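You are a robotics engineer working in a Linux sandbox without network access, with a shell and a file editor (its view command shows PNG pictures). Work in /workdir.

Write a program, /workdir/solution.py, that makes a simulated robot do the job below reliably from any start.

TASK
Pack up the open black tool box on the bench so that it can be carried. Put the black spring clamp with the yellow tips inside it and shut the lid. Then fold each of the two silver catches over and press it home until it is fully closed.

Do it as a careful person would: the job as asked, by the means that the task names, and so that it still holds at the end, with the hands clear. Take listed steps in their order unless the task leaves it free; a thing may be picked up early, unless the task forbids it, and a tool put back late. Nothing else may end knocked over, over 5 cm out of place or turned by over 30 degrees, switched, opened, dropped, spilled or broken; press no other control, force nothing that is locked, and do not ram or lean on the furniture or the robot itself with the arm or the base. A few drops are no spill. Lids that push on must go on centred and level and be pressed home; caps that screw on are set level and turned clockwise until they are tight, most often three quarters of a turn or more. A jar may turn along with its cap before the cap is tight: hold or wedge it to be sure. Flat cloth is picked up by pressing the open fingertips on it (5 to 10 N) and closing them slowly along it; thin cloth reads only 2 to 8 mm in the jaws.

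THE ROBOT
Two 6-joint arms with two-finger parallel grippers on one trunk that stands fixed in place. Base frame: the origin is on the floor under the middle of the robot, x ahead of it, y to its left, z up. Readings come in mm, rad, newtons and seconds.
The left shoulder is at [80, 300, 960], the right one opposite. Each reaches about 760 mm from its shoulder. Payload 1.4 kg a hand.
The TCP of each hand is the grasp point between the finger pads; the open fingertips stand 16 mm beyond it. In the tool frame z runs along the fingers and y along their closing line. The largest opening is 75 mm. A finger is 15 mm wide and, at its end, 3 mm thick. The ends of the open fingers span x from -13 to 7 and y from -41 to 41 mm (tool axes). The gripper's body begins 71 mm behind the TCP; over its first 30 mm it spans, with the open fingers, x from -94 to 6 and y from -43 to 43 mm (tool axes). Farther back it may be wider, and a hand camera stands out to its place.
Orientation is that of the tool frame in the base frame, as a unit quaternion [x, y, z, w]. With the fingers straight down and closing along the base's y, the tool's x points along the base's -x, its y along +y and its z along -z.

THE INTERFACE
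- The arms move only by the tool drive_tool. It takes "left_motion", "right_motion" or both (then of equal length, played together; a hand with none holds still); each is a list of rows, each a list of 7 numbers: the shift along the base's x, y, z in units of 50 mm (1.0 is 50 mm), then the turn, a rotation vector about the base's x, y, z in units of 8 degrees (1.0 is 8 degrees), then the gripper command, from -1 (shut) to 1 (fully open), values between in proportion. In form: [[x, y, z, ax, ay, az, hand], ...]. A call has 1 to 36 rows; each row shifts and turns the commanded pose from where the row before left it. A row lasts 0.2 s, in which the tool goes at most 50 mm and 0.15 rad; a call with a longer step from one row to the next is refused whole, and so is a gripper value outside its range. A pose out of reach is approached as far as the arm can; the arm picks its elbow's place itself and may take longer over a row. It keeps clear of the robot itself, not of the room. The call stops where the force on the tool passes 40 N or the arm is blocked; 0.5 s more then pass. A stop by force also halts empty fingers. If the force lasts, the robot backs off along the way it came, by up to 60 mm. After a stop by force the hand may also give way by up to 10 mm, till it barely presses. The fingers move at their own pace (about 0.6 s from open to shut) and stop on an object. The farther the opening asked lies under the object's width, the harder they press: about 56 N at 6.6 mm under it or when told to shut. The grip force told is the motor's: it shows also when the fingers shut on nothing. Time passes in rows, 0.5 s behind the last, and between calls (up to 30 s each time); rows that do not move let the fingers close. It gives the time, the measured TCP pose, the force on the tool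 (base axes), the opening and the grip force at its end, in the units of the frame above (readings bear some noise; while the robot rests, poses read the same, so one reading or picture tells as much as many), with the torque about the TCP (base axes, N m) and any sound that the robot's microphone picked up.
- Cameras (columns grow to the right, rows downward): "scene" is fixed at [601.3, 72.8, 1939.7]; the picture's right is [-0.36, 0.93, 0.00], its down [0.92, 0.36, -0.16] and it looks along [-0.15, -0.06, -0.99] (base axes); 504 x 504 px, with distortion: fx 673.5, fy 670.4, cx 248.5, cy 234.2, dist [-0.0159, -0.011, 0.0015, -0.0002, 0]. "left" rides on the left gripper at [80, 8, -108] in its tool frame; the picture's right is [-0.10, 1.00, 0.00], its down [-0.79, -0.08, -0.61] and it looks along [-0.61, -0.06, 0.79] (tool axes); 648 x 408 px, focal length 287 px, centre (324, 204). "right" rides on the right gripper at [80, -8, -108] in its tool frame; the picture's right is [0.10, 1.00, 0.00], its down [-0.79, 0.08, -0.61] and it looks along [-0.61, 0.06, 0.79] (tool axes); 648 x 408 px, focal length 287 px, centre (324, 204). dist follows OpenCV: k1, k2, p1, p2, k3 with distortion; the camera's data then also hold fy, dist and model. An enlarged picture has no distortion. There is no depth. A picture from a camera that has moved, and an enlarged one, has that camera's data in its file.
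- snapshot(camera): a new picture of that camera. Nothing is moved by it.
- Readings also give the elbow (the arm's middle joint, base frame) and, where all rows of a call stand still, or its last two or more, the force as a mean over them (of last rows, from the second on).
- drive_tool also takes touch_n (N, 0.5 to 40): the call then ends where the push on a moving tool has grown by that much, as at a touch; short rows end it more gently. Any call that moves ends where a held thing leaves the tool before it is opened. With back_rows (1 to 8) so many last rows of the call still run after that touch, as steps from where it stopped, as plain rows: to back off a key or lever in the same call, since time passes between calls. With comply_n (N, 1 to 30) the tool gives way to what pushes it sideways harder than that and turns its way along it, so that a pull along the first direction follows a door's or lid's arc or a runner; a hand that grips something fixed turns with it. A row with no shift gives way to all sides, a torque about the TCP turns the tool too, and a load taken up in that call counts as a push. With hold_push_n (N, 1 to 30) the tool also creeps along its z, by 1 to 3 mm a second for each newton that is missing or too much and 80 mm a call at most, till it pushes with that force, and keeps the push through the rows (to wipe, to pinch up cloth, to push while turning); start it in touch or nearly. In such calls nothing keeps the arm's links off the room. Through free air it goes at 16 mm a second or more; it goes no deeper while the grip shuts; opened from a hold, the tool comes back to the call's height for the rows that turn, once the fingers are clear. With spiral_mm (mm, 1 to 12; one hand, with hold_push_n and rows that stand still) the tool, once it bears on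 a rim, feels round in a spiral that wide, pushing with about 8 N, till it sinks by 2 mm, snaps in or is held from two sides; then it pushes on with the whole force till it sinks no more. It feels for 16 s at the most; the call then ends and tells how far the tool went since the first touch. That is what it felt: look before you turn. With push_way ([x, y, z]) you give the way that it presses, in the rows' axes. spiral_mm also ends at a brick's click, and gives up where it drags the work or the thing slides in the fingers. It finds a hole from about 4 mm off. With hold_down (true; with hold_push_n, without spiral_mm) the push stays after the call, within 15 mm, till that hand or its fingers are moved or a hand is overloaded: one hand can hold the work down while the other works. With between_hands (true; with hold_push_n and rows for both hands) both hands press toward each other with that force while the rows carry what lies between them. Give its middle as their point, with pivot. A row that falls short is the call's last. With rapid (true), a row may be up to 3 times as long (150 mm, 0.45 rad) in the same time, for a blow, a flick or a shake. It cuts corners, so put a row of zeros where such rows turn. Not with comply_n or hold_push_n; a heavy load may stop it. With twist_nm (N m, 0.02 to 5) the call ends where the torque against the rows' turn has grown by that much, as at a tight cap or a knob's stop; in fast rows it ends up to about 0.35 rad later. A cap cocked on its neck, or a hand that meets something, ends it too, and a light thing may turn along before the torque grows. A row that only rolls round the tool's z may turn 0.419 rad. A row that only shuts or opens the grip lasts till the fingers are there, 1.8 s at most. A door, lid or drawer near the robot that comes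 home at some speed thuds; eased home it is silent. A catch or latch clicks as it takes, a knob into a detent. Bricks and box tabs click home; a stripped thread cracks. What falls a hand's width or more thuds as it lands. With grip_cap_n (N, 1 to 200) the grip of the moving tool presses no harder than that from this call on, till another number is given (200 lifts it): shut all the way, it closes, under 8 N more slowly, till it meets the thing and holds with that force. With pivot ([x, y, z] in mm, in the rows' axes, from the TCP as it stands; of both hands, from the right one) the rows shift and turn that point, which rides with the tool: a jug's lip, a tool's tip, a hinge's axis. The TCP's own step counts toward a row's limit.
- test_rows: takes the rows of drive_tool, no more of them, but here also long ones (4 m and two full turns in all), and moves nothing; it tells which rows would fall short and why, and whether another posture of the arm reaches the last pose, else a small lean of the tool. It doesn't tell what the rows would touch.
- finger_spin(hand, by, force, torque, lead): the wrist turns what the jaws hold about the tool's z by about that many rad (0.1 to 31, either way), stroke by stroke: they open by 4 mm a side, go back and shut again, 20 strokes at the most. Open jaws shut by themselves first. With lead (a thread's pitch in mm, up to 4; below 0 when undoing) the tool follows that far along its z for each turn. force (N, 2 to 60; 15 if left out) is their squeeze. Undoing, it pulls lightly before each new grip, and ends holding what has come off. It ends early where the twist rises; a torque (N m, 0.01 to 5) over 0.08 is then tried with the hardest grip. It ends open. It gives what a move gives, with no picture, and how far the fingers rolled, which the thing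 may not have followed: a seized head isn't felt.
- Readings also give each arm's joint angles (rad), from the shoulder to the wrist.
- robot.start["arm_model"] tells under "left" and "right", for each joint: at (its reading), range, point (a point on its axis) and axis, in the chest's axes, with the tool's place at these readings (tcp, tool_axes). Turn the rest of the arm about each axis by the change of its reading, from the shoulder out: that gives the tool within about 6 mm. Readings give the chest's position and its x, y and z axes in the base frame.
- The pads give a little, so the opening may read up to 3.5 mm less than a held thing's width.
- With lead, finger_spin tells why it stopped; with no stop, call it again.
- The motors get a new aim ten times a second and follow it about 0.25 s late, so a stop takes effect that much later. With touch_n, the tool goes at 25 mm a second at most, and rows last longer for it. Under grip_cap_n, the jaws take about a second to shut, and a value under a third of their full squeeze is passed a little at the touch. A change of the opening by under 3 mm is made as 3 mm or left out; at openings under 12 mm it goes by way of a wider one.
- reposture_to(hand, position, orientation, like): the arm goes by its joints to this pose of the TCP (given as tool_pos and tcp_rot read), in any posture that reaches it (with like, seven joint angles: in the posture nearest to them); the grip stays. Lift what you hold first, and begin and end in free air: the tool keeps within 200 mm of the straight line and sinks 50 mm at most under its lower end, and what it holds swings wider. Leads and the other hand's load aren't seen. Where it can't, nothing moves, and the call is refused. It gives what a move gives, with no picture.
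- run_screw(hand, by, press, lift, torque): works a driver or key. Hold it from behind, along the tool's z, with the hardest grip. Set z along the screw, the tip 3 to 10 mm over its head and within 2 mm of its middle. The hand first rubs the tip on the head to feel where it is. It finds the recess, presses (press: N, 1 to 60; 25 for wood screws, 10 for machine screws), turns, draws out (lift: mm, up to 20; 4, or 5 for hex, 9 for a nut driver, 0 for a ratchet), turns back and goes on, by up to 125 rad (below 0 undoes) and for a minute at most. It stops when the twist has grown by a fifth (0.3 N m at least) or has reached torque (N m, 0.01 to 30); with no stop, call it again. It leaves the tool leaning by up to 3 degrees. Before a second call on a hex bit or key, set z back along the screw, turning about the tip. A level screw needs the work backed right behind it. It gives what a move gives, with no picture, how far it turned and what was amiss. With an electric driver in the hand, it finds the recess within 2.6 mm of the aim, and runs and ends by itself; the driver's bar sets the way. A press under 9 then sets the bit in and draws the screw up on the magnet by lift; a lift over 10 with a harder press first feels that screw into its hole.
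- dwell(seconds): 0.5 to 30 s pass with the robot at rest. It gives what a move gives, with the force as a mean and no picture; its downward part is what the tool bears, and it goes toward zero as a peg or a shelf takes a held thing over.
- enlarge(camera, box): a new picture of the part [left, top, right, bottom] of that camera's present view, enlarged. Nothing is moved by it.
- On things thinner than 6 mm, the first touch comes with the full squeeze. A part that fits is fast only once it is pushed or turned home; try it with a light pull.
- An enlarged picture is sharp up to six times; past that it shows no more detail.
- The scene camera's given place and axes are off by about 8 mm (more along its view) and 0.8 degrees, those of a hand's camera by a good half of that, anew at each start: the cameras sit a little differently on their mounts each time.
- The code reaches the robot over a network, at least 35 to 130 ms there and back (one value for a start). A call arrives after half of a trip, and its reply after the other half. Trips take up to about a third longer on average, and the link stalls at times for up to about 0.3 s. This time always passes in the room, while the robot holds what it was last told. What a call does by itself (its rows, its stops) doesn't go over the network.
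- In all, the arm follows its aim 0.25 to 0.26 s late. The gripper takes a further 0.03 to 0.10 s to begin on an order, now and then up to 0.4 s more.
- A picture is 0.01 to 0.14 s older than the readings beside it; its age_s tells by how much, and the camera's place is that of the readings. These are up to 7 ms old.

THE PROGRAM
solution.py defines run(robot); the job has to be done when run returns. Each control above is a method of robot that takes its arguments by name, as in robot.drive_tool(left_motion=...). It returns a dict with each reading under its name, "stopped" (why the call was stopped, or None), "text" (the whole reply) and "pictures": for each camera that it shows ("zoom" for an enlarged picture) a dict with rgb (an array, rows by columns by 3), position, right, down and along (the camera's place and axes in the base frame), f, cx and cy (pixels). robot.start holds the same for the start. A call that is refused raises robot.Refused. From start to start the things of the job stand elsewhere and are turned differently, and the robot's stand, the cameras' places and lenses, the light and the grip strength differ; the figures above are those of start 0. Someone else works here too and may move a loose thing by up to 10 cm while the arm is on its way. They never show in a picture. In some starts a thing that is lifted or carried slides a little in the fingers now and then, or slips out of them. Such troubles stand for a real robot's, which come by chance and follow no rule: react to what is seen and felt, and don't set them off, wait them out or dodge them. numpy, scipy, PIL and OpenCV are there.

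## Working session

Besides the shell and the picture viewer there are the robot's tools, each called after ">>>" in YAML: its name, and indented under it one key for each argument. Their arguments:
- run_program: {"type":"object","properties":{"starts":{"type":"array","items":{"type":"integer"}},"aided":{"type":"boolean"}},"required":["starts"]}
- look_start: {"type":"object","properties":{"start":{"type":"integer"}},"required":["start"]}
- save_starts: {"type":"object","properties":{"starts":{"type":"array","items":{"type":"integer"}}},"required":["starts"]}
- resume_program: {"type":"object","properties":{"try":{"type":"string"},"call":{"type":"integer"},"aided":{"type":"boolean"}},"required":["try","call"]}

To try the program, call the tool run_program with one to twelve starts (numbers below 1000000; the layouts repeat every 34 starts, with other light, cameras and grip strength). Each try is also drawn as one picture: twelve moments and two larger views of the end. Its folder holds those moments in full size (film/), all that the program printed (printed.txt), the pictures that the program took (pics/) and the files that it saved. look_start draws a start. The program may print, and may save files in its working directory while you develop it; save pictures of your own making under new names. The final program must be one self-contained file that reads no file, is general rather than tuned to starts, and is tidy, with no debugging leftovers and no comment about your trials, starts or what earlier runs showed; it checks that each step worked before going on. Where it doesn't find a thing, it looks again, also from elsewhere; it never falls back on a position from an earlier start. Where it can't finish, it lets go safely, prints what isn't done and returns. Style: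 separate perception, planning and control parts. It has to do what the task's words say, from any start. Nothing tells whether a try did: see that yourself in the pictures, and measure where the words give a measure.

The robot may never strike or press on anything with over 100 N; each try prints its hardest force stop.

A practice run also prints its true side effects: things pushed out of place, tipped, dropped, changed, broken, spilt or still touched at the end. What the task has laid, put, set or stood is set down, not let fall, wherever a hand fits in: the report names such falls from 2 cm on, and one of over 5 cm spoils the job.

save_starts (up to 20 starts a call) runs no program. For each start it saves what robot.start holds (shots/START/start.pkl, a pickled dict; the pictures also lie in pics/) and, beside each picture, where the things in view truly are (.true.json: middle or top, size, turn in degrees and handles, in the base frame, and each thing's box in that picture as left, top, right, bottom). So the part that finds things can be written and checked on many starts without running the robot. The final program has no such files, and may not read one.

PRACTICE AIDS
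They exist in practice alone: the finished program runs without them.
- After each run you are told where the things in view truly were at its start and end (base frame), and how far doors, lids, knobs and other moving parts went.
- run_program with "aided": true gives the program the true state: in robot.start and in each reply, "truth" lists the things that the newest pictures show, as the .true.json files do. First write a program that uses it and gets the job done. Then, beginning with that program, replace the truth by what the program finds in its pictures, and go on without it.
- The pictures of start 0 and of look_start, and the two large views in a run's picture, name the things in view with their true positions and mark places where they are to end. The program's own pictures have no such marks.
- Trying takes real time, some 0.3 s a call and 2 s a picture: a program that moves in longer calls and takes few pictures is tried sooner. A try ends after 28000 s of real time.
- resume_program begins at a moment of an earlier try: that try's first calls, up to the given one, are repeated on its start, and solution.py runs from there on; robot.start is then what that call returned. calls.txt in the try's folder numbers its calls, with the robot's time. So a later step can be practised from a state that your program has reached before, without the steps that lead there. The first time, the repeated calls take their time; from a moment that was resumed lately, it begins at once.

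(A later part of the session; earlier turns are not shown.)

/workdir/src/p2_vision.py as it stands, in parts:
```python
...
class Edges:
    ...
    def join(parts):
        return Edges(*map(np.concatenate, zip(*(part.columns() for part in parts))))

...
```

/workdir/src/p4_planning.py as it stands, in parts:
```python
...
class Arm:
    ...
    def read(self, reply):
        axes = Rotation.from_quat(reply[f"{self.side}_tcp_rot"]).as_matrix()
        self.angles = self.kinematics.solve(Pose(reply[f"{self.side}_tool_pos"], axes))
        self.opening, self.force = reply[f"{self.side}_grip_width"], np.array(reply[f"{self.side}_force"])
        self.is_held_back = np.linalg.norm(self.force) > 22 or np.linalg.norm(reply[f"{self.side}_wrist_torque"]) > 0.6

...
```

>>> run_program:
  starts: [2,3,4,6,8,10,11,12]
  aided: true

```text
start 2: the program ran to its end; ended at 238 s after 115 calls; force stops 0; side effects: none; picture: runs/025_start2/film.png
truly, at the start (base frame, mm): spring clamp middle [620.0, 212.0, 872.0], turned 98.0 degrees; tool box middle [570.0, 15.0, 921.0], turned 180.0 degrees; tool box lid middle [570.0, -159.0, 1079.0], turned to 105.0 degrees (shut 0.0, open 105.0); tool box left catch middle [682.0, 155.0, 939.0], turned to 100.0 degrees (shut 0.0, open 100.0); tool box right catch middle [458.0, 155.0, 939.0], turned to 100.0 degrees (shut 0.0, open 100.0); a tuning peg middle [483.0, -315.0, 939.0], turned to -0.0 degrees (shut -180.0, open 180.0); d tuning peg middle [483.0, -265.0, 939.0], turned to 90.0 degrees (shut -180.0, open 180.0); microfibre cloth middle [415.0, -457.0, 863.0], its own corners [[487.0, -537.0, 863.0], [494.0, -390.0, 866.0], [347.0, -380.0, 866.0], [340.0, -527.0, 864.0]], 100% lying open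; low e tuning peg middle [483.0, -365.0, 939.0], turned to -180.0 degrees (shut -180.0, open 180.0); b tuning peg middle [597.0, -315.0, 939.0], turned to -90.0 degrees (shut -180.0, open 180.0); g tuning peg middle [597.0, -265.0, 939.0], turned to 0.0 degrees (shut -180.0, open 180.0); top e tuning peg middle [597.0, -365.0, 939.0], turned to 0.0 degrees (shut -180.0, open 180.0); cork neck rest middle [540.0, -530.0, 893.0], turned 90.0 degrees; marker pen middle [730.0, 200.0, 869.0], turned 90.0 degrees
truly, at the end (base frame, mm): tool box middle [580.0, 21.0, 921.0], turned 178.0 degrees; tool box lid middle [580.0, 25.0, 1026.0], turned to -0.0 degrees (shut 0.0, open 105.0); tool box left catch middle [695.0, 130.0, 986.0], turned to 0.0 degrees (shut 0.0, open 100.0); tool box right catch middle [471.0, 137.0, 986.0], turned to 0.0 degrees (shut 0.0, open 100.0); d tuning peg middle [483.0, -265.0, 939.0], turned to 90.0 degrees (shut -180.0, open 180.0); a tuning peg middle [483.0, -315.0, 939.0], turned to -0.0 degrees (shut -180.0, open 180.0); low e tuning peg middle [483.0, -365.0, 939.0], turned to -180.0 degrees (shut -180.0, open 180.0); g tuning peg middle [597.0, -265.0, 939.0], turned to 0.0 degrees (shut -180.0, open 180.0); b tuning peg middle [597.0, -315.0, 939.0], turned to -90.0 degrees (shut -180.0, open 180.0); marker pen middle [730.0, 200.0, 869.0], turned 90.0 degrees; top e tuning peg middle [597.0, -365.0, 939.0], turned to 0.0 degrees (shut -180.0, open 180.0); microfibre cloth middle [415.0, -457.0, 863.0], its own corners [[487.0, -537.0, 863.0], [494.0, -390.0, 866.0], [347.0, -380.0, 866.0], [340.0, -527.0, 864.0]], 100% lying open
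truly, parts that move: tool box lid turns from 0 (shut) to 105 (open) degrees: 105 at the start, -0 to 105 on the way, -0 at the end; tool box left catch turns from 0 (shut) to 100 (open) degrees: 100 at the start, -0 to 100 on the way, 0 at the end; tool box right catch turns from 0 (shut) to 100 (open) degrees: 100 at the start, -0 to 100 on the way, 0 at the end; a tuning peg turns from -180 (shut) to 180 (open) degrees: -0 at the start, -0 to -0 on the way, -0 at the end; d tuning peg turns from -180 (shut) to 180 (open) degrees: 90 at the start, 90 to 90 on the way, 90 at the end; low e tuning peg turns from -180 (shut) to 180 (open) degrees: -180 at the start, -180 to -180 on the way, -180 at the end; b tuning peg turns from -180 (shut) to 180 (open) degrees: -90 at the start, -90 to -90 on the way, -90 at the end; g tuning peg turns from -180 (shut) to 180 (open) degrees: 0 at the start, 0 to 0 on the way, 0 at the end

start 3: the program ran to its end; ended at 219 s after 108 calls; force stops 0; side effects: none; picture: runs/025_start3/film.png
truly, at the start (base frame, mm): spring clamp middle [568.0, 251.0, 872.0], turned -12.0 degrees; tool box middle [570.0, 15.0, 921.0], turned 180.0 degrees; tool box lid middle [570.0, -159.0, 1079.0], turned to 105.0 degrees (shut 0.0, open 105.0); tool box left catch middle [682.0, 155.0, 939.0], turned to 100.0 degrees (shut 0.0, open 100.0); tool box right catch middle [458.0, 155.0, 939.0], turned to 100.0 degrees (shut 0.0, open 100.0); a tuning peg middle [483.0, -315.0, 939.0], turned to -0.0 degrees (shut -180.0, open 180.0); microfibre cloth middle [415.0, -457.0, 863.0], its own corners [[487.0, -537.0, 863.0], [494.0, -390.0, 866.0], [347.0, -380.0, 866.0], [340.0, -527.0, 864.0]], 100% lying open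; low e tuning peg middle [483.0, -365.0, 939.0], turned to -180.0 degrees (shut -180.0, open 180.0); b tuning peg middle [597.0, -315.0, 939.0], turned to -90.0 degrees (shut -180.0, open 180.0); top e tuning peg middle [597.0, -365.0, 939.0], turned to 0.0 degrees (shut -180.0, open 180.0); cork neck rest middle [540.0, -530.0, 893.0], turned 90.0 degrees; marker pen middle [730.0, 200.0, 869.0], turned 90.0 degrees
truly, at the end (base frame, mm): tool box middle [580.0, 18.0, 922.0], turned -179.0 degrees; tool box lid middle [580.0, 21.0, 1026.0], turned to -0.0 degrees (shut 0.0, open 105.0); tool box left catch middle [690.0, 133.0, 986.0], turned to 0.0 degrees (shut 0.0, open 100.0); tool box right catch middle [466.0, 128.0, 986.0], turned to 0.0 degrees (shut 0.0, open 100.0); d tuning peg middle [483.0, -265.0, 939.0], turned to 90.0 degrees (shut -180.0, open 180.0); a tuning peg middle [483.0, -315.0, 939.0], turned to -0.0 degrees (shut -180.0, open 180.0); low e tuning peg middle [483.0, -365.0, 939.0], turned to -180.0 degrees (shut -180.0, open 180.0); g tuning peg middle [597.0, -265.0, 939.0], turned to 0.0 degrees (shut -180.0, open 180.0); b tuning peg middle [597.0, -315.0, 939.0], turned to -90.0 degrees (shut -180.0, open 180.0); marker pen middle [730.0, 200.0, 869.0], turned 90.0 degrees; top e tuning peg middle [597.0, -365.0, 939.0], turned to 0.0 degrees (shut -180.0, open 180.0)
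truly, parts that move: tool box lid turns from 0 (shut) to 105 (open) degrees: 105 at the start, -0 to 105 on the way, -0 at the end; tool box left catch turns from 0 (shut) to 100 (open) degrees: 100 at the start, -0 to 100 on the way, 0 at the end; tool box right catch turns from 0 (shut) to 100 (open) degrees: 100 at the start, -0 to 100 on the way, 0 at the end; a tuning peg turns from -180 (shut) to 180 (open) degrees: -0 at the start, -0 to -0 on the way, -0 at the end; low e tuning peg turns from -180 (shut) to 180 (open) degrees: -180 at the start, -180 to -180 on the way, -180 at the end; b tuning peg turns from -180 (shut) to 180 (open) degrees: -90 at the start, -90 to -90 on the way, -90 at the end; top e tuning peg turns from -180 (shut) to 180 (open) degrees: 0 at the start, 0 to 0 on the way, 0 at the end; label printer lid turns from 0 (shut) to 95 (open) degrees: -0 at the start, -0 to -0 on the way, -0 at the end

start 4: the program ran to its end; ended at 241 s after 111 calls; force stops 0; side effects: none; picture: runs/025_start4/film.png
truly, at the start (base frame, mm): spring clamp middle [571.0, 209.0, 872.0], turned -6.0 degrees; tool box middle [620.0, 15.0, 921.0], turned 180.0 degrees; tool box lid middle [620.0, -159.0, 1079.0], turned to 105.0 degrees (shut 0.0, open 105.0); tool box left catch middle [732.0, 155.0, 939.0], turned to 100.0 degrees (shut 0.0, open 100.0); tool box right catch middle [508.0, 155.0, 939.0], turned to 100.0 degrees (shut 0.0, open 100.0); a tuning peg middle [533.0, -315.0, 939.0], turned to -0.0 degrees (shut -180.0, open 180.0); low e tuning peg middle [533.0, -365.0, 939.0], turned to -180.0 degrees (shut -180.0, open 180.0); microfibre cloth middle [465.0, -457.0, 863.0], its own corners [[537.0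, -537.0, 863.0], [544.0, -390.0, 866.0], [397.0, -380.0, 866.0], [390.0, -527.0, 864.0]], 100% lying open; b tuning peg middle [647.0, -315.0, 939.0], turned to -90.0 degrees (shut -180.0, open 180.0); top e tuning peg middle [647.0, -365.0, 939.0], turned to 0.0 degrees (shut -180.0, open 180.0); cork neck rest middle [590.0, -530.0, 893.0], turned 90.0 degrees; marker pen middle [780.0, 200.0, 869.0], turned 90.0 degrees
truly, at the end (base frame, mm): tool box middle [623.0, 17.0, 921.0], turned -180.0 degrees; tool box lid middle [623.0, 21.0, 1026.0], turned to -0.0 degrees (shut 0.0, open 105.0); tool box left catch middle [734.0, 131.0, 986.0], turned to 0.0 degrees (shut 0.0, open 100.0); tool box right catch middle [510.0, 129.0, 986.0], turned to 0.0 degrees (shut 0.0, open 100.0); d tuning peg middle [533.0, -265.0, 939.0], turned to 90.0 degrees (shut -180.0, open 180.0); a tuning peg middle [533.0, -315.0, 939.0], turned to -0.0 degrees (shut -180.0, open 180.0); low e tuning peg middle [533.0, -365.0, 939.0], turned to -180.0 degrees (shut -180.0, open 180.0); marker pen middle [780.0, 200.0, 869.0], turned 90.0 degrees; g tuning peg middle [647.0, -265.0, 939.0], turned to 0.0 degrees (shut -180.0, open 180.0); b tuning peg middle [647.0, -315.0, 939.0], turned to -90.0 degrees (shut -180.0, open 180.0)
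truly, parts that move: tool box lid turns from 0 (shut) to 105 (open) degrees: 105 at the start, -0 to 105 on the way, -0 at the end; tool box left catch turns from 0 (shut) to 100 (open) degrees: 100 at the start, 0 to 100 on the way, 0 at the end; tool box right catch turns from 0 (shut) to 100 (open) degrees: 100 at the start, -0 to 100 on the way, 0 at the end; a tuning peg turns from -180 (shut) to 180 (open) degrees: -0 at the start, -0 to -0 on the way, -0 at the end; low e tuning peg turns from -180 (shut) to 180 (open) degrees: -180 at the start, -180 to -180 on the way, -180 at the end; b tuning peg turns from -180 (shut) to 180 (open) degrees: -90 at the start, -90 to -90 on the way, -90 at the end; top e tuning peg turns from -180 (shut) to 180 (open) degrees: 0 at the start, 0 to 0 on the way, 0 at the end; label printer lid turns from 0 (shut) to 95 (open) degrees: -0 at the start, -0 to -0 on the way, -0 at the end

start 6: the program ran to its end; ended at 224 s after 104 calls; force stops 0; side effects: none; picture: runs/025_start6/film.png
truly, at the start (base frame, mm): spring clamp middle [545.0, 176.0, 872.0], turned 148.0 degrees; tool box middle [570.0, -35.0, 921.0], turned 180.0 degrees; tool box lid middle [570.0, -209.0, 1079.0], turned to 105.0 degrees (shut 0.0, open 105.0); tool box left catch middle [682.0, 105.0, 939.0], turned to 100.0 degrees (shut 0.0, open 100.0); tool box right catch middle [458.0, 105.0, 939.0], turned to 100.0 degrees (shut 0.0, open 100.0); a tuning peg middle [483.0, -365.0, 939.0], turned to -0.0 degrees (shut -180.0, open 180.0); low e tuning peg middle [483.0, -415.0, 939.0], turned to -180.0 degrees (shut -180.0, open 180.0); microfibre cloth middle [415.0, -507.0, 863.0], its own corners [[487.0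, -587.0, 863.0], [494.0, -440.0, 866.0], [347.0, -430.0, 866.0], [340.0, -577.0, 864.0]], 100% lying open; b tuning peg middle [597.0, -365.0, 939.0], turned to -90.0 degrees (shut -180.0, open 180.0); top e tuning peg middle [597.0, -415.0, 939.0], turned to 0.0 degrees (shut -180.0, open 180.0); marker pen middle [730.0, 150.0, 869.0], turned 90.0 degrees; cork neck rest middle [540.0, -580.0, 893.0], turned 90.0 degrees
truly, at the end (base frame, mm): tool box middle [573.0, -32.0, 921.0], turned -180.0 degrees; tool box lid middle [573.0, -28.0, 1026.0], turned to -0.0 degrees (shut 0.0, open 105.0); tool box left catch middle [684.0, 82.0, 986.0], turned to 0.0 degrees (shut 0.0, open 100.0); tool box right catch middle [460.0, 80.0, 986.0], turned to 0.0 degrees (shut 0.0, open 100.0); d tuning peg middle [483.0, -315.0, 939.0], turned to 90.0 degrees (shut -180.0, open 180.0); a tuning peg middle [483.0, -365.0, 939.0], turned to -0.0 degrees (shut -180.0, open 180.0); low e tuning peg middle [483.0, -415.0, 939.0], turned to -180.0 degrees (shut -180.0, open 180.0); g tuning peg middle [597.0, -315.0, 939.0], turned to 0.0 degrees (shut -180.0, open 180.0); b tuning peg middle [597.0, -365.0, 939.0], turned to -90.0 degrees (shut -180.0, open 180.0); marker pen middle [730.0, 150.0, 869.0], turned 90.0 degrees; top e tuning peg middle [597.0, -415.0, 939.0], turned to 0.0 degrees (shut -180.0, open 180.0); microfibre cloth middle [415.0, -507.0, 863.0], its own corners [[487.0, -587.0, 863.0], [494.0, -440.0, 866.0], [347.0, -430.0, 866.0], [340.0, -577.0, 864.0]], 100% lying open
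truly, parts that move: tool box lid turns from 0 (shut) to 105 (open) degrees: 105 at the start, -0 to 105 on the way, -0 at the end; tool box left catch turns from 0 (shut) to 100 (open) degrees: 100 at the start, -0 to 100 on the way, 0 at the end; tool box right catch turns from 0 (shut) to 100 (open) degrees: 100 at the start, -0 to 100 on the way, 0 at the end; a tuning peg turns from -180 (shut) to 180 (open) degrees: -0 at the start, -0 to -0 on the way, -0 at the end; low e tuning peg turns from -180 (shut) to 180 (open) degrees: -180 at the start, -180 to -180 on the way, -180 at the end; b tuning peg turns from -180 (shut) to 180 (open) degrees: -90 at the start, -90 to -90 on the way, -90 at the end; top e tuning peg turns from -180 (shut) to 180 (open) degrees: 0 at the start, 0 to 0 on the way, 0 at the end; label printer lid turns from 0 (shut) to 95 (open) degrees: -0 at the start, -0 to -0 on the way, -0 at the end

start 8: the program ran to its end; ended at 236 s after 110 calls; force stops 1, the hardest at 40 N; side effects: none; picture: runs/025_start8/film.png
truly, at the start (base frame, mm): spring clamp middle [555.0, 140.0, 872.0], turned -24.0 degrees; tool box middle [520.0, -35.0, 921.0], turned 180.0 degrees; tool box lid middle [520.0, -209.0, 1079.0], turned to 105.0 degrees (shut 0.0, open 105.0); tool box left catch middle [632.0, 105.0, 939.0], turned to 100.0 degrees (shut 0.0, open 100.0); tool box right catch middle [408.0, 105.0, 939.0], turned to 100.0 degrees (shut 0.0, open 100.0); a tuning peg middle [433.0, -365.0, 939.0], turned to -0.0 degrees (shut -180.0, open 180.0); low e tuning peg middle [433.0, -415.0, 939.0], turned to -180.0 degrees (shut -180.0, open 180.0); microfibre cloth middle [365.0, -507.0, 863.0],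 its own corners [[437.0, -587.0, 863.0], [444.0, -440.0, 866.0], [297.0, -430.0, 866.0], [290.0, -577.0, 864.0]], 100% lying open; g tuning peg middle [547.0, -315.0, 939.0], turned to 0.0 degrees (shut -180.0, open 180.0); b tuning peg middle [547.0, -365.0, 939.0], turned to -90.0 degrees (shut -180.0, open 180.0); marker pen middle [680.0, 150.0, 869.0], turned 90.0 degrees; cork neck rest middle [490.0, -580.0, 893.0], turned 90.0 degrees
truly, at the end (base frame, mm): tool box middle [528.0, -27.0, 921.0], turned -179.0 degrees; tool box lid middle [528.0, -23.0, 1026.0], turned to -0.0 degrees (shut 0.0, open 105.0); tool box left catch middle [638.0, 88.0, 986.0], turned to 0.0 degrees (shut 0.0, open 100.0); tool box right catch middle [414.0, 84.0, 986.0], turned to 0.0 degrees (shut 0.0, open 100.0); d tuning peg middle [433.0, -315.0, 939.0], turned to 90.0 degrees (shut -180.0, open 180.0); a tuning peg middle [433.0, -365.0, 939.0], turned to -0.0 degrees (shut -180.0, open 180.0); low e tuning peg middle [433.0, -415.0, 939.0], turned to -180.0 degrees (shut -180.0, open 180.0); marker pen middle [680.0, 149.0, 869.0], turned 90.0 degrees; g tuning peg middle [547.0, -315.0, 939.0], turned to 0.0 degrees (shut -180.0, open 180.0); b tuning peg middle [547.0, -365.0, 939.0], turned to -90.0 degrees (shut -180.0, open 180.0)
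truly, parts that move: tool box lid turns from 0 (shut) to 105 (open) degrees: 105 at the start, -0 to 105 on the way, -0 at the end; tool box left catch turns from 0 (shut) to 100 (open) degrees: 100 at the start, 0 to 100 on the way, 0 at the end; tool box right catch turns from 0 (shut) to 100 (open) degrees: 100 at the start, 0 to 100 on the way, 0 at the end; a tuning peg turns from -180 (shut) to 180 (open) degrees: -0 at the start, -0 to -0 on the way, -0 at the end; low e tuning peg turns from -180 (shut) to 180 (open) degrees: -180 at the start, -180 to -180 on the way, -180 at the end; g tuning peg turns from -180 (shut) to 180 (open) degrees: 0 at the start, 0 to 0 on the way, 0 at the end; b tuning peg turns from -180 (shut) to 180 (open) degrees: -90 at the start, -90 to -90 on the way, -90 at the end; d tuning peg turns from -180 (shut) to 180 (open) degrees: 90 at the start, 90 to 90 on the way, 90 at the end

start 10: the program ran to its end; ended at 214 s after 103 calls; force stops 0; side effects: none; picture: runs/025_start10/film.png
truly, at the start (base frame, mm): spring clamp middle [628.0, 196.0, 872.0], turned 0.0 degrees; tool box middle [570.0, -35.0, 921.0], turned 180.0 degrees; tool box lid middle [570.0, -209.0, 1079.0], turned to 105.0 degrees (shut 0.0, open 105.0); tool box left catch middle [682.0, 105.0, 939.0], turned to 100.0 degrees (shut 0.0, open 100.0); tool box right catch middle [458.0, 105.0, 939.0], turned to 100.0 degrees (shut 0.0, open 100.0); a tuning peg middle [483.0, -365.0, 939.0], turned to -0.0 degrees (shut -180.0, open 180.0); low e tuning peg middle [483.0, -415.0, 939.0], turned to -180.0 degrees (shut -180.0, open 180.0); microfibre cloth middle [415.0, -507.0, 863.0], its own corners [[487.0, -587.0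, 863.0], [494.0, -440.0, 866.0], [347.0, -430.0, 866.0], [340.0, -577.0, 864.0]], 100% lying open; b tuning peg middle [597.0, -365.0, 939.0], turned to -90.0 degrees (shut -180.0, open 180.0); top e tuning peg middle [597.0, -415.0, 939.0], turned to 0.0 degrees (shut -180.0, open 180.0); marker pen middle [730.0, 150.0, 869.0], turned 90.0 degrees; cork neck rest middle [540.0, -580.0, 893.0], turned 90.0 degrees
truly, at the end (base frame, mm): tool box middle [574.0, -32.0, 922.0], turned 180.0 degrees; tool box lid middle [574.0, -29.0, 1026.0], turned to -0.0 degrees (shut 0.0, open 105.0); tool box left catch middle [686.0, 80.0, 986.0], turned to 0.0 degrees (shut 0.0, open 100.0); tool box right catch middle [462.0, 80.0, 986.0], turned to 0.0 degrees (shut 0.0, open 100.0); d tuning peg middle [483.0, -315.0, 939.0], turned to 90.0 degrees (shut -180.0, open 180.0); a tuning peg middle [483.0, -365.0, 939.0], turned to -0.0 degrees (shut -180.0, open 180.0); low e tuning peg middle [483.0, -415.0, 939.0], turned to -180.0 degrees (shut -180.0, open 180.0); g tuning peg middle [597.0, -315.0, 939.0], turned to 0.0 degrees (shut -180.0, open 180.0); marker pen middle [730.0, 150.0, 869.0], turned 90.0 degrees; b tuning peg middle [597.0, -365.0, 939.0], turned to -90.0 degrees (shut -180.0, open 180.0); top e tuning peg middle [597.0, -415.0, 939.0], turned to 0.0 degrees (shut -180.0, open 180.0); microfibre cloth middle [415.0, -507.0, 863.0], its own corners [[487.0, -587.0, 863.0], [494.0, -440.0, 866.0], [347.0, -430.0, 866.0], [340.0, -577.0, 864.0]], 100% lying open
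truly, parts that move: tool box lid turns from 0 (shut) to 105 (open) degrees: 105 at the start, -0 to 105 on the way, -0 at the end; tool box left catch turns from 0 (shut) to 100 (open) degrees: 100 at the start, -0 to 100 on the way, 0 at the end; tool box right catch turns from 0 (shut) to 100 (open) degrees: 100 at the start, -0 to 100 on the way, 0 at the end; a tuning peg turns from -180 (shut) to 180 (open) degrees: -0 at the start, -0 to -0 on the way, -0 at the end; low e tuning peg turns from -180 (shut) to 180 (open) degrees: -180 at the start, -180 to -180 on the way, -180 at the end; b tuning peg turns from -180 (shut) to 180 (open) degrees: -90 at the start, -90 to -90 on the way, -90 at the end; top e tuning peg turns from -180 (shut) to 180 (open) degrees: 0 at the start, 0 to 0 on the way, 0 at the end; label printer lid turns from 0 (shut) to 95 (open) degrees: -0 at the start, -0 to -0 on the way, -0 at the end

start 11: the program ran to its end; ended at 226 s after 107 calls; force stops 0; side effects: none; picture: runs/025_start11/film.png
truly, at the start (base frame, mm): spring clamp middle [626.0, 164.0, 872.0], turned -8.0 degrees; tool box middle [570.0, -35.0, 921.0], turned 180.0 degrees; tool box lid middle [570.0, -209.0, 1079.0], turned to 105.0 degrees (shut 0.0, open 105.0); tool box left catch middle [682.0, 105.0, 939.0], turned to 100.0 degrees (shut 0.0, open 100.0); tool box right catch middle [458.0, 105.0, 939.0], turned to 100.0 degrees (shut 0.0, open 100.0); a tuning peg middle [483.0, -365.0, 939.0], turned to -0.0 degrees (shut -180.0, open 180.0); low e tuning peg middle [483.0, -415.0, 939.0], turned to -180.0 degrees (shut -180.0, open 180.0); microfibre cloth middle [415.0, -507.0, 863.0], its own corners [[487.0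, -587.0, 863.0], [494.0, -440.0, 866.0], [347.0, -430.0, 866.0], [340.0, -577.0, 864.0]], 100% lying open; b tuning peg middle [597.0, -365.0, 939.0], turned to -90.0 degrees (shut -180.0, open 180.0); top e tuning peg middle [597.0, -415.0, 939.0], turned to 0.0 degrees (shut -180.0, open 180.0); cork neck rest middle [540.0, -580.0, 893.0], turned 90.0 degrees; marker pen middle [730.0, 150.0, 869.0], turned 90.0 degrees; label printer plug middle [700.0, -180.0, 872.0], turned 90.0 degrees
truly, at the end (base frame, mm): tool box middle [577.0, -32.0, 922.0], turned -179.0 degrees; tool box lid middle [577.0, -29.0, 1026.0], turned to -0.0 degrees (shut 0.0, open 105.0); tool box left catch middle [687.0, 82.0, 986.0], turned to 0.0 degrees (shut 0.0, open 100.0); tool box right catch middle [463.0, 79.0, 986.0], turned to 0.0 degrees (shut 0.0, open 100.0); d tuning peg middle [483.0, -315.0, 939.0], turned to 90.0 degrees (shut -180.0, open 180.0); a tuning peg middle [483.0, -365.0, 939.0], turned to -0.0 degrees (shut -180.0, open 180.0); low e tuning peg middle [483.0, -415.0, 939.0], turned to -180.0 degrees (shut -180.0, open 180.0); marker pen middle [730.0, 150.0, 869.0], turned 90.0 degrees; g tuning peg middle [597.0, -315.0, 939.0], turned to 0.0 degrees (shut -180.0, open 180.0); b tuning peg middle [597.0, -365.0, 939.0], turned to -90.0 degrees (shut -180.0, open 180.0); microfibre cloth middle [415.0, -507.0, 863.0], its own corners [[487.0, -587.0, 863.0], [494.0, -440.0, 866.0], [347.0, -430.0, 866.0], [340.0, -577.0, 864.0]], 100% lying open; top e tuning peg middle [597.0, -415.0, 939.0], turned to 0.0 degrees (shut -180.0, open 180.0)
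truly, parts that move: tool box lid turns from 0 (shut) to 105 (open) degrees: 105 at the start, -0 to 105 on the way, -0 at the end; tool box left catch turns from 0 (shut) to 100 (open) degrees: 100 at the start, 0 to 100 on the way, 0 at the end; tool box right catch turns from 0 (shut) to 100 (open) degrees: 100 at the start, 0 to 100 on the way, 0 at the end; a tuning peg turns from -180 (shut) to 180 (open) degrees: -0 at the start, -0 to -0 on the way, -0 at the end; low e tuning peg turns from -180 (shut) to 180 (open) degrees: -180 at the start, -180 to -180 on the way, -180 at the end; b tuning peg turns from -180 (shut) to 180 (open) degrees: -90 at the start, -90 to -90 on the way, -90 at the end; top e tuning peg turns from -180 (shut) to 180 (open) degrees: 0 at the start, 0 to 0 on the way, 0 at the end; label printer lid turns from 0 (shut) to 95 (open) degrees: -0 at the start, -0 to -0 on the way, -0 at the end

start 12: the program ran to its end; ended at 259 s after 127 calls; force stops 0; side effects: none; picture: runs/025_start12/film.png
truly, at the start (base frame, mm): spring clamp middle [497.0, 183.0, 872.0], turned 137.0 degrees; tool box middle [520.0, -35.0, 921.0], turned 180.0 degrees; tool box lid middle [520.0, -209.0, 1079.0], turned to 105.0 degrees (shut 0.0, open 105.0); tool box left catch middle [632.0, 105.0, 939.0], turned to 100.0 degrees (shut 0.0, open 100.0); tool box right catch middle [408.0, 105.0, 939.0], turned to 100.0 degrees (shut 0.0, open 100.0); low e tuning peg middle [433.0, -415.0, 939.0], turned to -180.0 degrees (shut -180.0, open 180.0); microfibre cloth middle [365.0, -507.0, 863.0], its own corners [[437.0, -587.0, 863.0], [444.0, -440.0, 866.0], [297.0, -430.0, 866.0], [290.0, -577.0, 864.0]],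 100% lying open; b tuning peg middle [547.0, -365.0, 939.0], turned to -90.0 degrees (shut -180.0, open 180.0); top e tuning peg middle [547.0, -415.0, 939.0], turned to 0.0 degrees (shut -180.0, open 180.0); marker pen middle [680.0, 150.0, 869.0], turned 90.0 degrees; cork neck rest middle [490.0, -580.0, 893.0], turned 90.0 degrees; label printer plug middle [650.0, -180.0, 872.0], turned 90.0 degrees
truly, at the end (base frame, mm): tool box middle [527.0, -18.0, 921.0], turned -178.0 degrees; tool box lid middle [527.0, -15.0, 1026.0], turned to -0.0 degrees (shut 0.0, open 105.0); tool box left catch middle [635.0, 99.0, 986.0], turned to 0.0 degrees (shut 0.0, open 100.0); tool box right catch middle [411.0, 90.0, 986.0], turned to 0.0 degrees (shut 0.0, open 100.0); d tuning peg middle [433.0, -315.0, 939.0], turned to 90.0 degrees (shut -180.0, open 180.0); a tuning peg middle [433.0, -365.0, 939.0], turned to -0.0 degrees (shut -180.0, open 180.0); low e tuning peg middle [433.0, -415.0, 939.0], turned to -180.0 degrees (shut -180.0, open 180.0); g tuning peg middle [547.0, -315.0, 939.0], turned to 0.0 degrees (shut -180.0, open 180.0); marker pen middle [680.0, 154.0, 869.0], turned 91.0 degrees; b tuning peg middle [547.0, -365.0, 939.0], turned to -90.0 degrees (shut -180.0, open 180.0)
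truly, parts that move: tool box lid turns from 0 (shut) to 105 (open) degrees: 105 at the start, -0 to 105 on the way, -0 at the end; tool box left catch turns from 0 (shut) to 100 (open) degrees: 100 at the start, -0 to 100 on the way, 0 at the end; tool box right catch turns from 0 (shut) to 100 (open) degrees: 100 at the start, -0 to 100 on the way, 0 at the end; low e tuning peg turns from -180 (shut) to 180 (open) degrees: -180 at the start, -180 to -180 on the way, -180 at the end; b tuning peg turns from -180 (shut) to 180 (open) degrees: -90 at the start, -90 to -90 on the way, -90 at the end; top e tuning peg turns from -180 (shut) to 180 (open) degrees: 0 at the start, 0 to 0 on the way, 0 at the end; a tuning peg turns from -180 (shut) to 180 (open) degrees: -0 at the start, -0 to -0 on the way, -0 at the end; label printer lid turns from 0 (shut) to 95 (open) degrees: -0 at the start, -0 to -0 on the way, -0 at the end
```

```bash
cd /workdir && cd dev && cat > sm.py <<'EOF'
import sys,glob,re
for d in sorted(sum([glob.glob(f'/workdir/runs/{a}*') for a in sys.argv[1:]],[])):
    L=open(d+'/dbg.txt').read().split('\n'); out=[]; box=None; step=''; sup={}
    for l in L:
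        m=re.match(r'\[(\d+)\] (\w+) ?(\w*)',l)
        if m and m[2] in('take_clamp','lay_clamp','put_clamp_back','lower_lid','push_lid','close_catch','stand_clear','draw_back'): out.append({'take_clamp':'T','lay_clamp':'L','put_clamp_back':'PUTBACK','lower_lid':'lid','push_lid':'p'+m[3],'close_catch':'c'+m[3],'stand_clear':'end','draw_back':'BACK'}[m[2]])
        if 'grasp site' in l: out.append('g'+''.join(re.findall(r'site (\[.*?\]) lean (\S+) tilt (\S+)',l)[0][:1]).replace('.','').replace('  ',' ').replace('[ ','['))
        if 'raised in' in l and (not out or out[-1]!='!'+l.split(': ',1)[1][8:60]): out.append('!'+l.split(': ',1)[1][8:60])
        if '!! call' in l: out.append(('K' if 'click' in l else '')+('b' if 'blocked' in l else '')+('F' if 'force on the tool' in l else '')+('' if any(k in l for k in('click','blocked','force on the tool')) else l[10:90]))
        if re.search(r'(sight_clamp|find_clamp|find_box).*-> False',l) or re.search(r'held_pose.*-> None',l): out.append('no:'+l.split()[1])
        m=re.search(r'held_pose left -> \[(.*?)\]',l)
        if m:
            v=[float(x) for x in m[1].split()]
            if max(map(abs,v))>7: out.append(f'slide{[round(x) for x in v]}')
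        m=re.search(r'TRUE box \[(.*?)\]',l)
        if m:
            b=[float(x) for x in m[1].split()]
            if box and max(abs(b[0]-box[0]),abs(b[1]-box[1]))>2.5: out.append(f'box{b[0]-box[0]:+.0f}{b[1]-box[1]:+.0f}')
            box=b
        m=re.search(r'sight_box \w+ -> True lid (\S+)',l)
        if m and m[1] not in('105.0','0.0'): out.append('LID'+m[1])
        m=re.search(r'\] (find_box|watch_box|find_clamp|sight_clamp|held_pose).*?\[\(([\d.]+), \d+\)',l)
        if m: sup[m[1]]=min(sup.get(m[1],1),float(m[2]))
    print(d.split('/')[-1][4:],' '.join(out),'|',*[f"{k[0]+k.split('_')[1][0]}{v:.2f}".replace('0.','.') for k,v in sup.items()],open(d+'/printed.txt').read().strip()[:200])
EOF
python3 sm.py 024 025
```

```text
start14 T g[-52 37] g[-56 -35] g[-33 -27] g[-33 -27] g[-33 -27] L lid p5 K c0 K c1 box+5+2 Kb end | fb.84 wb.56 fc.72 sc.57 hp.56 
start21 T g[28 25] L slide[0, 5, -10, -6, -10, -6] lid p5 K c0 K c1 Kb end | fb.85 wb.69 fc.75 sc.80 hp.54 
start31 T g[-53 33] L slide[-5, 4, 9, -2, -3, -1] lid p5 K c0 K c1 box+4-2 Kb end | fb.74 wb.72 fc.88 sc.46 hp.50 
start7 T g[28 25] L slide[-4, 6, -7, -2, -8, -4] lid p5 K c0 K c1 box+3-2 Kb end | fb.78 wb.67 fc.82 sc.77 hp.48 
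start10 T g[-33 27] L lid p5 K c0 K c1 K end | fb.85 wb.70 fc.87 sc.54 hp.57 
start11 T g[-33 27] L lid p5 K c0 K c1 box+3+0 K end | fb.84 wb.55 fc.85 sc.56 hp.61 
start12 T g[23 -0]  18 ['stopped in row 9 (left hand): the held thing left the tool; the commanded  !a move was cut short (stopped in row 9 (left hand):  BACK T g[23 0] L lid p5 K box-1+16 c0 K c1 box+3-1 K end | fb.80 wb.65 fc.78 sc.79 hp.83 
start2 T g[29 22] no:sight_clamp !the clamp is no longer where it was') BACK T g[28 23] L lid p5 K c0 K c1 Kb end | fb.84 wb.54 fc.65 sc.71 hp.53 
start3 T g[8 0] L lid p5 K c0 K c1 Kb end | fb.83 wb.57 fc.81 sc.50 hp.53 
start4 T g[-70 41] g[33 -20] g[-33 -26] L lid p5 K c0 K c1 K end | fb.83 wb.70 fc.76 sc.51 hp.50 
start6 T g[23 -0] L lid p5 K c0 K c1 Kb end | fb.84 wb.70 fc.84 sc.73 hp.80 
start8 T g[-32 26] L slide[4, 4, 10, -3, 12, 3] lid p5 K c0 K c1 box+4+4 KF end | fb.84 wb.61 fc.81 sc.63 hp.59 
```

```bash
cd /workdir && f() { cut -c1-175 | sed 's/TRUE box.*100.0\]//; s/, ([0-9., ]*)\]/]/'; }; sed -n '/take_clamp/,/BACK\|draw_back/p' runs/025_start12/dbg.txt | f | head -32; echo ...; sed -n '/take_bearings right/,/close_catch/p' runs/025_start12/dbg.txt | f | head -24
```

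```text
[7] take_clamp
[7] reach_for_clamp
    grasp site [23. -0.] lean 0 tilt 35 clamp [-11.4 239.8   0. ] 136 litter 2
    [8] grip l 75 -> 75.0
    [9] follow l at [-48. 276.  87.] err [ 0.4  0.3 -2.5] 0.4d F [-2.  1.  1.] w 75 
  [10/p5] sight_box left -> True lid 105.0 [(0.83, 188)] hand+=[-1.6  3.2  1.1  0.5  0.   0.3]  clamp err [ 1.1  1.5 -0.5] 0.2s
  [10/p5] sight_clamp left -> True [(0.83, 188), (0.83, 101)] hand+=[-1.6  3.2  2.3  0.3 -0.2  0.2]  clamp err [-0
    [11] follow l at [-41. 261.  42.] err [ 0.6 -0.7  0.9] 0.3d F [-1.  0.  1.] w 75 
  [12/p6] sight_box left -> True lid 105.0 [(0.8, 118)] hand+=[ 1.9  2.5 -1.8 -0.3  0.6 -0.7]  clamp err [-0.9 -3.3  0.4] 0.1s
  [12/p6] sight_clamp left -> True [(0.8, 118), (0.81, 89)] hand+=[ 1.9  2.5 -0.2 -0.4  0.2 -0.7]  clamp err [-0.5 
    [13] follow l at [-31. 253.  18.] err [-1.6  0.4 -0.7] 0.6d F [-5.  0.  1.] w 75 touch
  [14/p7] sight_box left -> False lid 105.0 [(0.67, 76)] hand+=[0. 0. 0. 0. 0. 0.]  clamp err [-0.5 -1.  -0.4] 0.1s
  [14/p7] sight_clamp left -> True [(0.8, 74), (0.81, 73)] hand+=[ 0.   0.  -0.   0.1  0.   0. ]  clamp err [-0.7 -
    [15] follow l at [-28. 254.  17.] err [1.9 0.4 2.6] 0.6d F [ 3. -0.  5.] w 75 touch
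    [16] grip l 61 -> 60.9
    [17] grip l 0 -> 55.8
   !! call 18 ['stopped in row 9 (left hand): the held thing left the tool; the commanded pose is now the measured one']
  raised in take_clamp: Mishap('a move was cut short (stopped in row 9 (left hand): the held thing left the tool; the commanded pose is now the measured one)')
  raised in stow_clamp: Mishap('a move was cut short (stopped in row 9 (left hand): the held thing left the tool; the commanded pose is now the measured one)')
[18] draw_back
[22] take_clamp
[22] reach_for_clamp
    grasp site [23.  0.] lean 0 tilt 35 clamp [-19.1 241.6   0. ] 135 litter 0
    [23] grip l 75 -> 75.0
    [24] follow l at [-56. 277.  87.] err [-0.1 -0.4 -2. ] 0.2d F [-2.  1.  0.] w 75 
  [25/p11] sight_box left -> True lid 105.0 [(0.84, 186)] hand+=[ 0.2  4.1  4.4  0.3  0.4 -0.3]  clamp err [ 0.8  1.7 -0.2] 0.1
  [25/p11] sight_clamp left -> True [(0.84, 186), (0.82, 105)] hand+=[ 0.2  4.1  5.3  0.2  0.1 -0.3]  clamp err [-
    [26] follow l at [-48. 267.  41.] err [ 0.7  1.  -0.2] 0.1d F [0. 0. 3.] w 75 
  [27/p12] sight_box left -> True lid 105.0 [(0.82, 107)] hand+=[ 1.   0.7 -2.1 -0.1  0.2 -0.3]  clamp err [-0.9 -1.1  0.3] 0.1
  [27/p12] sight_clamp left -> True [(0.82, 107), (0.83, 91)] hand+=[ 1.   0.7 -0.4 -0.3 -0.2 -0.3]  clamp err [-1.
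    [28] follow l at [-38. 255.  20.] err [-1.  -0.4  1.2] 0.2d F [-4.  1.  0.] w 75 touch
  [29/p13] sight_box left -> False lid 105.0 [(0.79, 83)] hand+=[0. 0. 0. 0. 0. 0.]  clamp err [-1.1 -0.1 -0.1] 0.1s
...
[50] take_bearings right
    [51] follow r at [-251. -284.  217.] err [-0.4 -0.8  1.4] 0.4d F [1. 0. 1.] w 75 
    [52] follow r at [-283. -209.  244.] err [-1.6  0.8  1.3] 0.3d F [-1. -1. -3.] w 75 
    [53] follow r at [-304. -153.  309.] err [-3.1  0.2 -0.6] 0.2d F [ 1. -3. -4.] w 75 
  [54/p22] watch_box  -> 0.0 [(0.8, 389)]   0.3s
  [55/p23] sight_box right -> True lid 105.0 [(0.83, 153)] hand+=[-21.   -0.3   7.4  -0.1  -4.1   0.2]  0.1s
[55] lower_lid
    [56] grip l 0 -> 0.0
    [57] follow l at [  1.  17. 273.] err [-0.5 -1.4  2.7] 0.8d F [-9.  2. -2.] w 0 
[57] push_lid 5
    [58] grip r 0 -> 0.0
    [59] follow r at [-208. -235.  382.] err [ 4.  -1.2 -2.4] 0.5d F [ 0.  3. -4.] w 0 
    [60] follow r at [-140. -280.  269.] err [-2.2 -1.1 -2.4] 0.7d F [-2.  3.  0.] w 0 
    [61] follow r at [-127. -258.  265.] err [-0.1  1.1 -1.7] 0.1d F [-4.  4. -1.] w 0 
    [62] follow r at [-124.  -63.  298.] err [3.  0.7 0.2] 0.3d F [ 0. -2.  1.] w 0 touch
    [63] follow l at [  3.  88. 127.] err [  1.4  -0.2 -10.2] 1.9d F [1. 0. 0.] w 0 touch
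   !! call 64 ['heard: click']
    [64] follow l at [  3. 154. 132.] err [ 1.1  0.6 -5.2] 0.7d F [-6. -2. -1.] w 0 touch
    [65] follow r at [-301. -153.  312.] err [-0.4  0.2  2.5] 0.7d F [ 0.  1. -2.] w 0 
[65] shut_lid
[65] take_bearings left
    [66] follow l at [-118.  370.  226.] err [0.3 0.4 0.5] 0.3d F [1. 0. 0.] w 0 
  [67/p24] watch_box  -> 22.66034216077616 [(0.65, 333), (0.72, 293)]   3.4s
  [68/p25] sight_box left -> True lid 0.0 [(0.91, 281), (0.6, 359)] hand+=[-0.2 -1.7  5.6  0.8 -0.  -0.2]  1.6s
```

```bash
cd /workdir && ls runs/025_start12/film; sed -n '60,66p' runs/025_start12/calls.txt | cut -c1-120; f() { cut -c1-175 | sed 's/TRUE box.*100.0\]//; s/, ([0-9., ]*)\]/]/'; }; sed -n '/take_clamp/,/lay_clamp/p' runs/024_start14/dbg.txt | grep -v "sight_box\|grip" | cut -c1-260 | sed 's/TRUE box.*100.0\]//; s/, ([0-9., ]*), ([0-9., ]*)\]/]/' | cut -c1-150 | head -50
```

```text
00_0s.png
01_12s.png
02_29s.png
03_45s.png
04_69s.png
05_83s.png
06_100s.png
07_121s.png
08_150s.png
09_186s.png
10_212s.png
11_259s.png
60 122.5 s drive_tool
61 123.3 s drive_tool
62 128.4 s drive_tool
63 131.8 s drive_tool
64 135.2 s drive_tool
65 137.6 s drive_tool
66 143.3 s drive_tool
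[7] take_clamp
[7] reach_for_clamp
    grasp site [-52.  37.] lean -12 tilt 18 clamp [-20.1 160.2   0. ] 12 litter 0
    [9] follow l at [-95. 185. 100.] err [ 0.5 -0.1 -0.5] 0.4d F [-5.  1. -1.] w 46 
  [10/p5] sight_clamp left -> True [(0.7, 114)] hand+=[-2.4  9.9  8.1  0.7  0.3 -1.4]  clamp err [ 1.4 -1.7  0.1] 0.8s
    [11] follow l at [-86. 183.  49.] err [-0.  -0.1 -1.5] 0.2d F [0. 0. 3.] w 46 
  [12/p6] sight_clamp left -> True [(0.64, 99)] hand+=[ 0.   0.   2.8 -0.1 -0.3  0. ]  clamp err [ 8.8 -2.5  2.8] 0.9s
    [13] follow l at [-93. 183.  99.] err [-0.7 -0.8 -1.6] 0.4d F [-5.  3. -4.] w 46 
    grasp site [-56. -35.] lean 0 tilt 42 clamp [ 49.8 178.4   0. ] -75 litter 0
    [15] follow l at [-49. 231.  98.] err [ 1.6 -0.9  2.3] 0.5d F [-5. -0. -0.] w 46 
    [16] follow l at [-13. 253.  82.] err [-1.2 -0.5 -3.1] 0.6d F [-8. -1. -1.] w 46 
  [17/p7] sight_clamp left -> True [(0.75, 129)] hand+=[-1.6 -6.2 -2.6  0.7  0.8  0.7]  clamp err [  2.6 -10.1  -2.3] 0.9s
    grasp site [-33. -27.] lean 0 tilt 42 clamp [ 43.6 170.8   0. ] -80 litter 0
    [19] follow l at [-10. 222.  89.] err [ 1.2 -0.8  3.9] 0.4d F [ 8. -1.  1.] w 40 
  [20/p8] sight_clamp left -> True [(0.83, 131)] hand+=[ 6.2  4.1  1.  -0.5 -0.5  0. ]  clamp err [ 6.7 -3.7  1.3] 0.9s
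    grasp site [-33. -27.] lean 0 tilt 42 clamp [ 47.6 177.2   0. ] -77 litter 0
    [22] follow l at [-12. 226.  81.] err [-2.3  0.5 -4. ] 0.8d F [10. -0.  2.] w 40 
  [23/p9] sight_clamp left -> True [(0.81, 126)] hand+=[-2.2 -0.2 -3.8  0.3  1.1 -0.2]  clamp err [10.  -5.2  2.2] 0.9s
    [24] follow l at [  2. 213.  42.] err [-0.1  0.1  4. ] 0.6d F [0. 0. 2.] w 40 
  [25/p10] sight_clamp left -> True [(0.78, 78)] hand+=[ 0.   0.  -4.3  0.2 -0.2 -0. ]  clamp err [ 0.9 -2.3  0.1] 0.9s
    [26] follow l at [ -7. 223.  77.] err [-0.4  0.7 -6. ] 0.5d F [-1. -0. -2.] w 40 
    grasp site [-33. -27.] lean 0 tilt 42 clamp [ 41.8 178.6   0. ] -78 litter 0
    [28] follow l at [-15. 229.  86.] err [0.3 0.2 1.1] 0.1d F [12. -2.  2.] w 40 
  [29/p11] sight_clamp left -> True [(0.84, 127)] hand+=[-1.1 -2.7  2.6 -0.1  0.1 -0.2]  clamp err [ 7.3 -3.8  1. ] 1.0s
    [30] follow l at [  0. 215.  42.] err [-0.2 -0.3  3.5] 0.2d F [ 0. -0.  1.] w 40 
  [31/p12] sight_clamp left -> True [(0.76, 83)] hand+=[ 0.   0.  -1.   0.   0.1  0. ]  clamp err [ 2.9 -6.3  0.8] 0.9s
    [32] follow l at [  9. 198.  19.] err [-0.5 -0.9  1.2] 0.3d F [-5. -0.  1.] w 40 touch
  [33/p13] sight_clamp left -> True [(0.57, 75)] hand+=[ 0.   0.  -1.7 -0.  -0.2 -0. ]  clamp err [-4.8 -4.5 -1.8] 0.9s
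    [34] follow l at [  7. 201.  18.] err [ 4.6 -1.7  3.9] 1.4d F [ 5. -2.  0.] w 40 touch
    [37] follow l at [-27. 232.  79.] err [ -1.9   1.6 -10. ] 1.6d F [ 7. -0. -0.] w 15 
[37] lay_clamp
```

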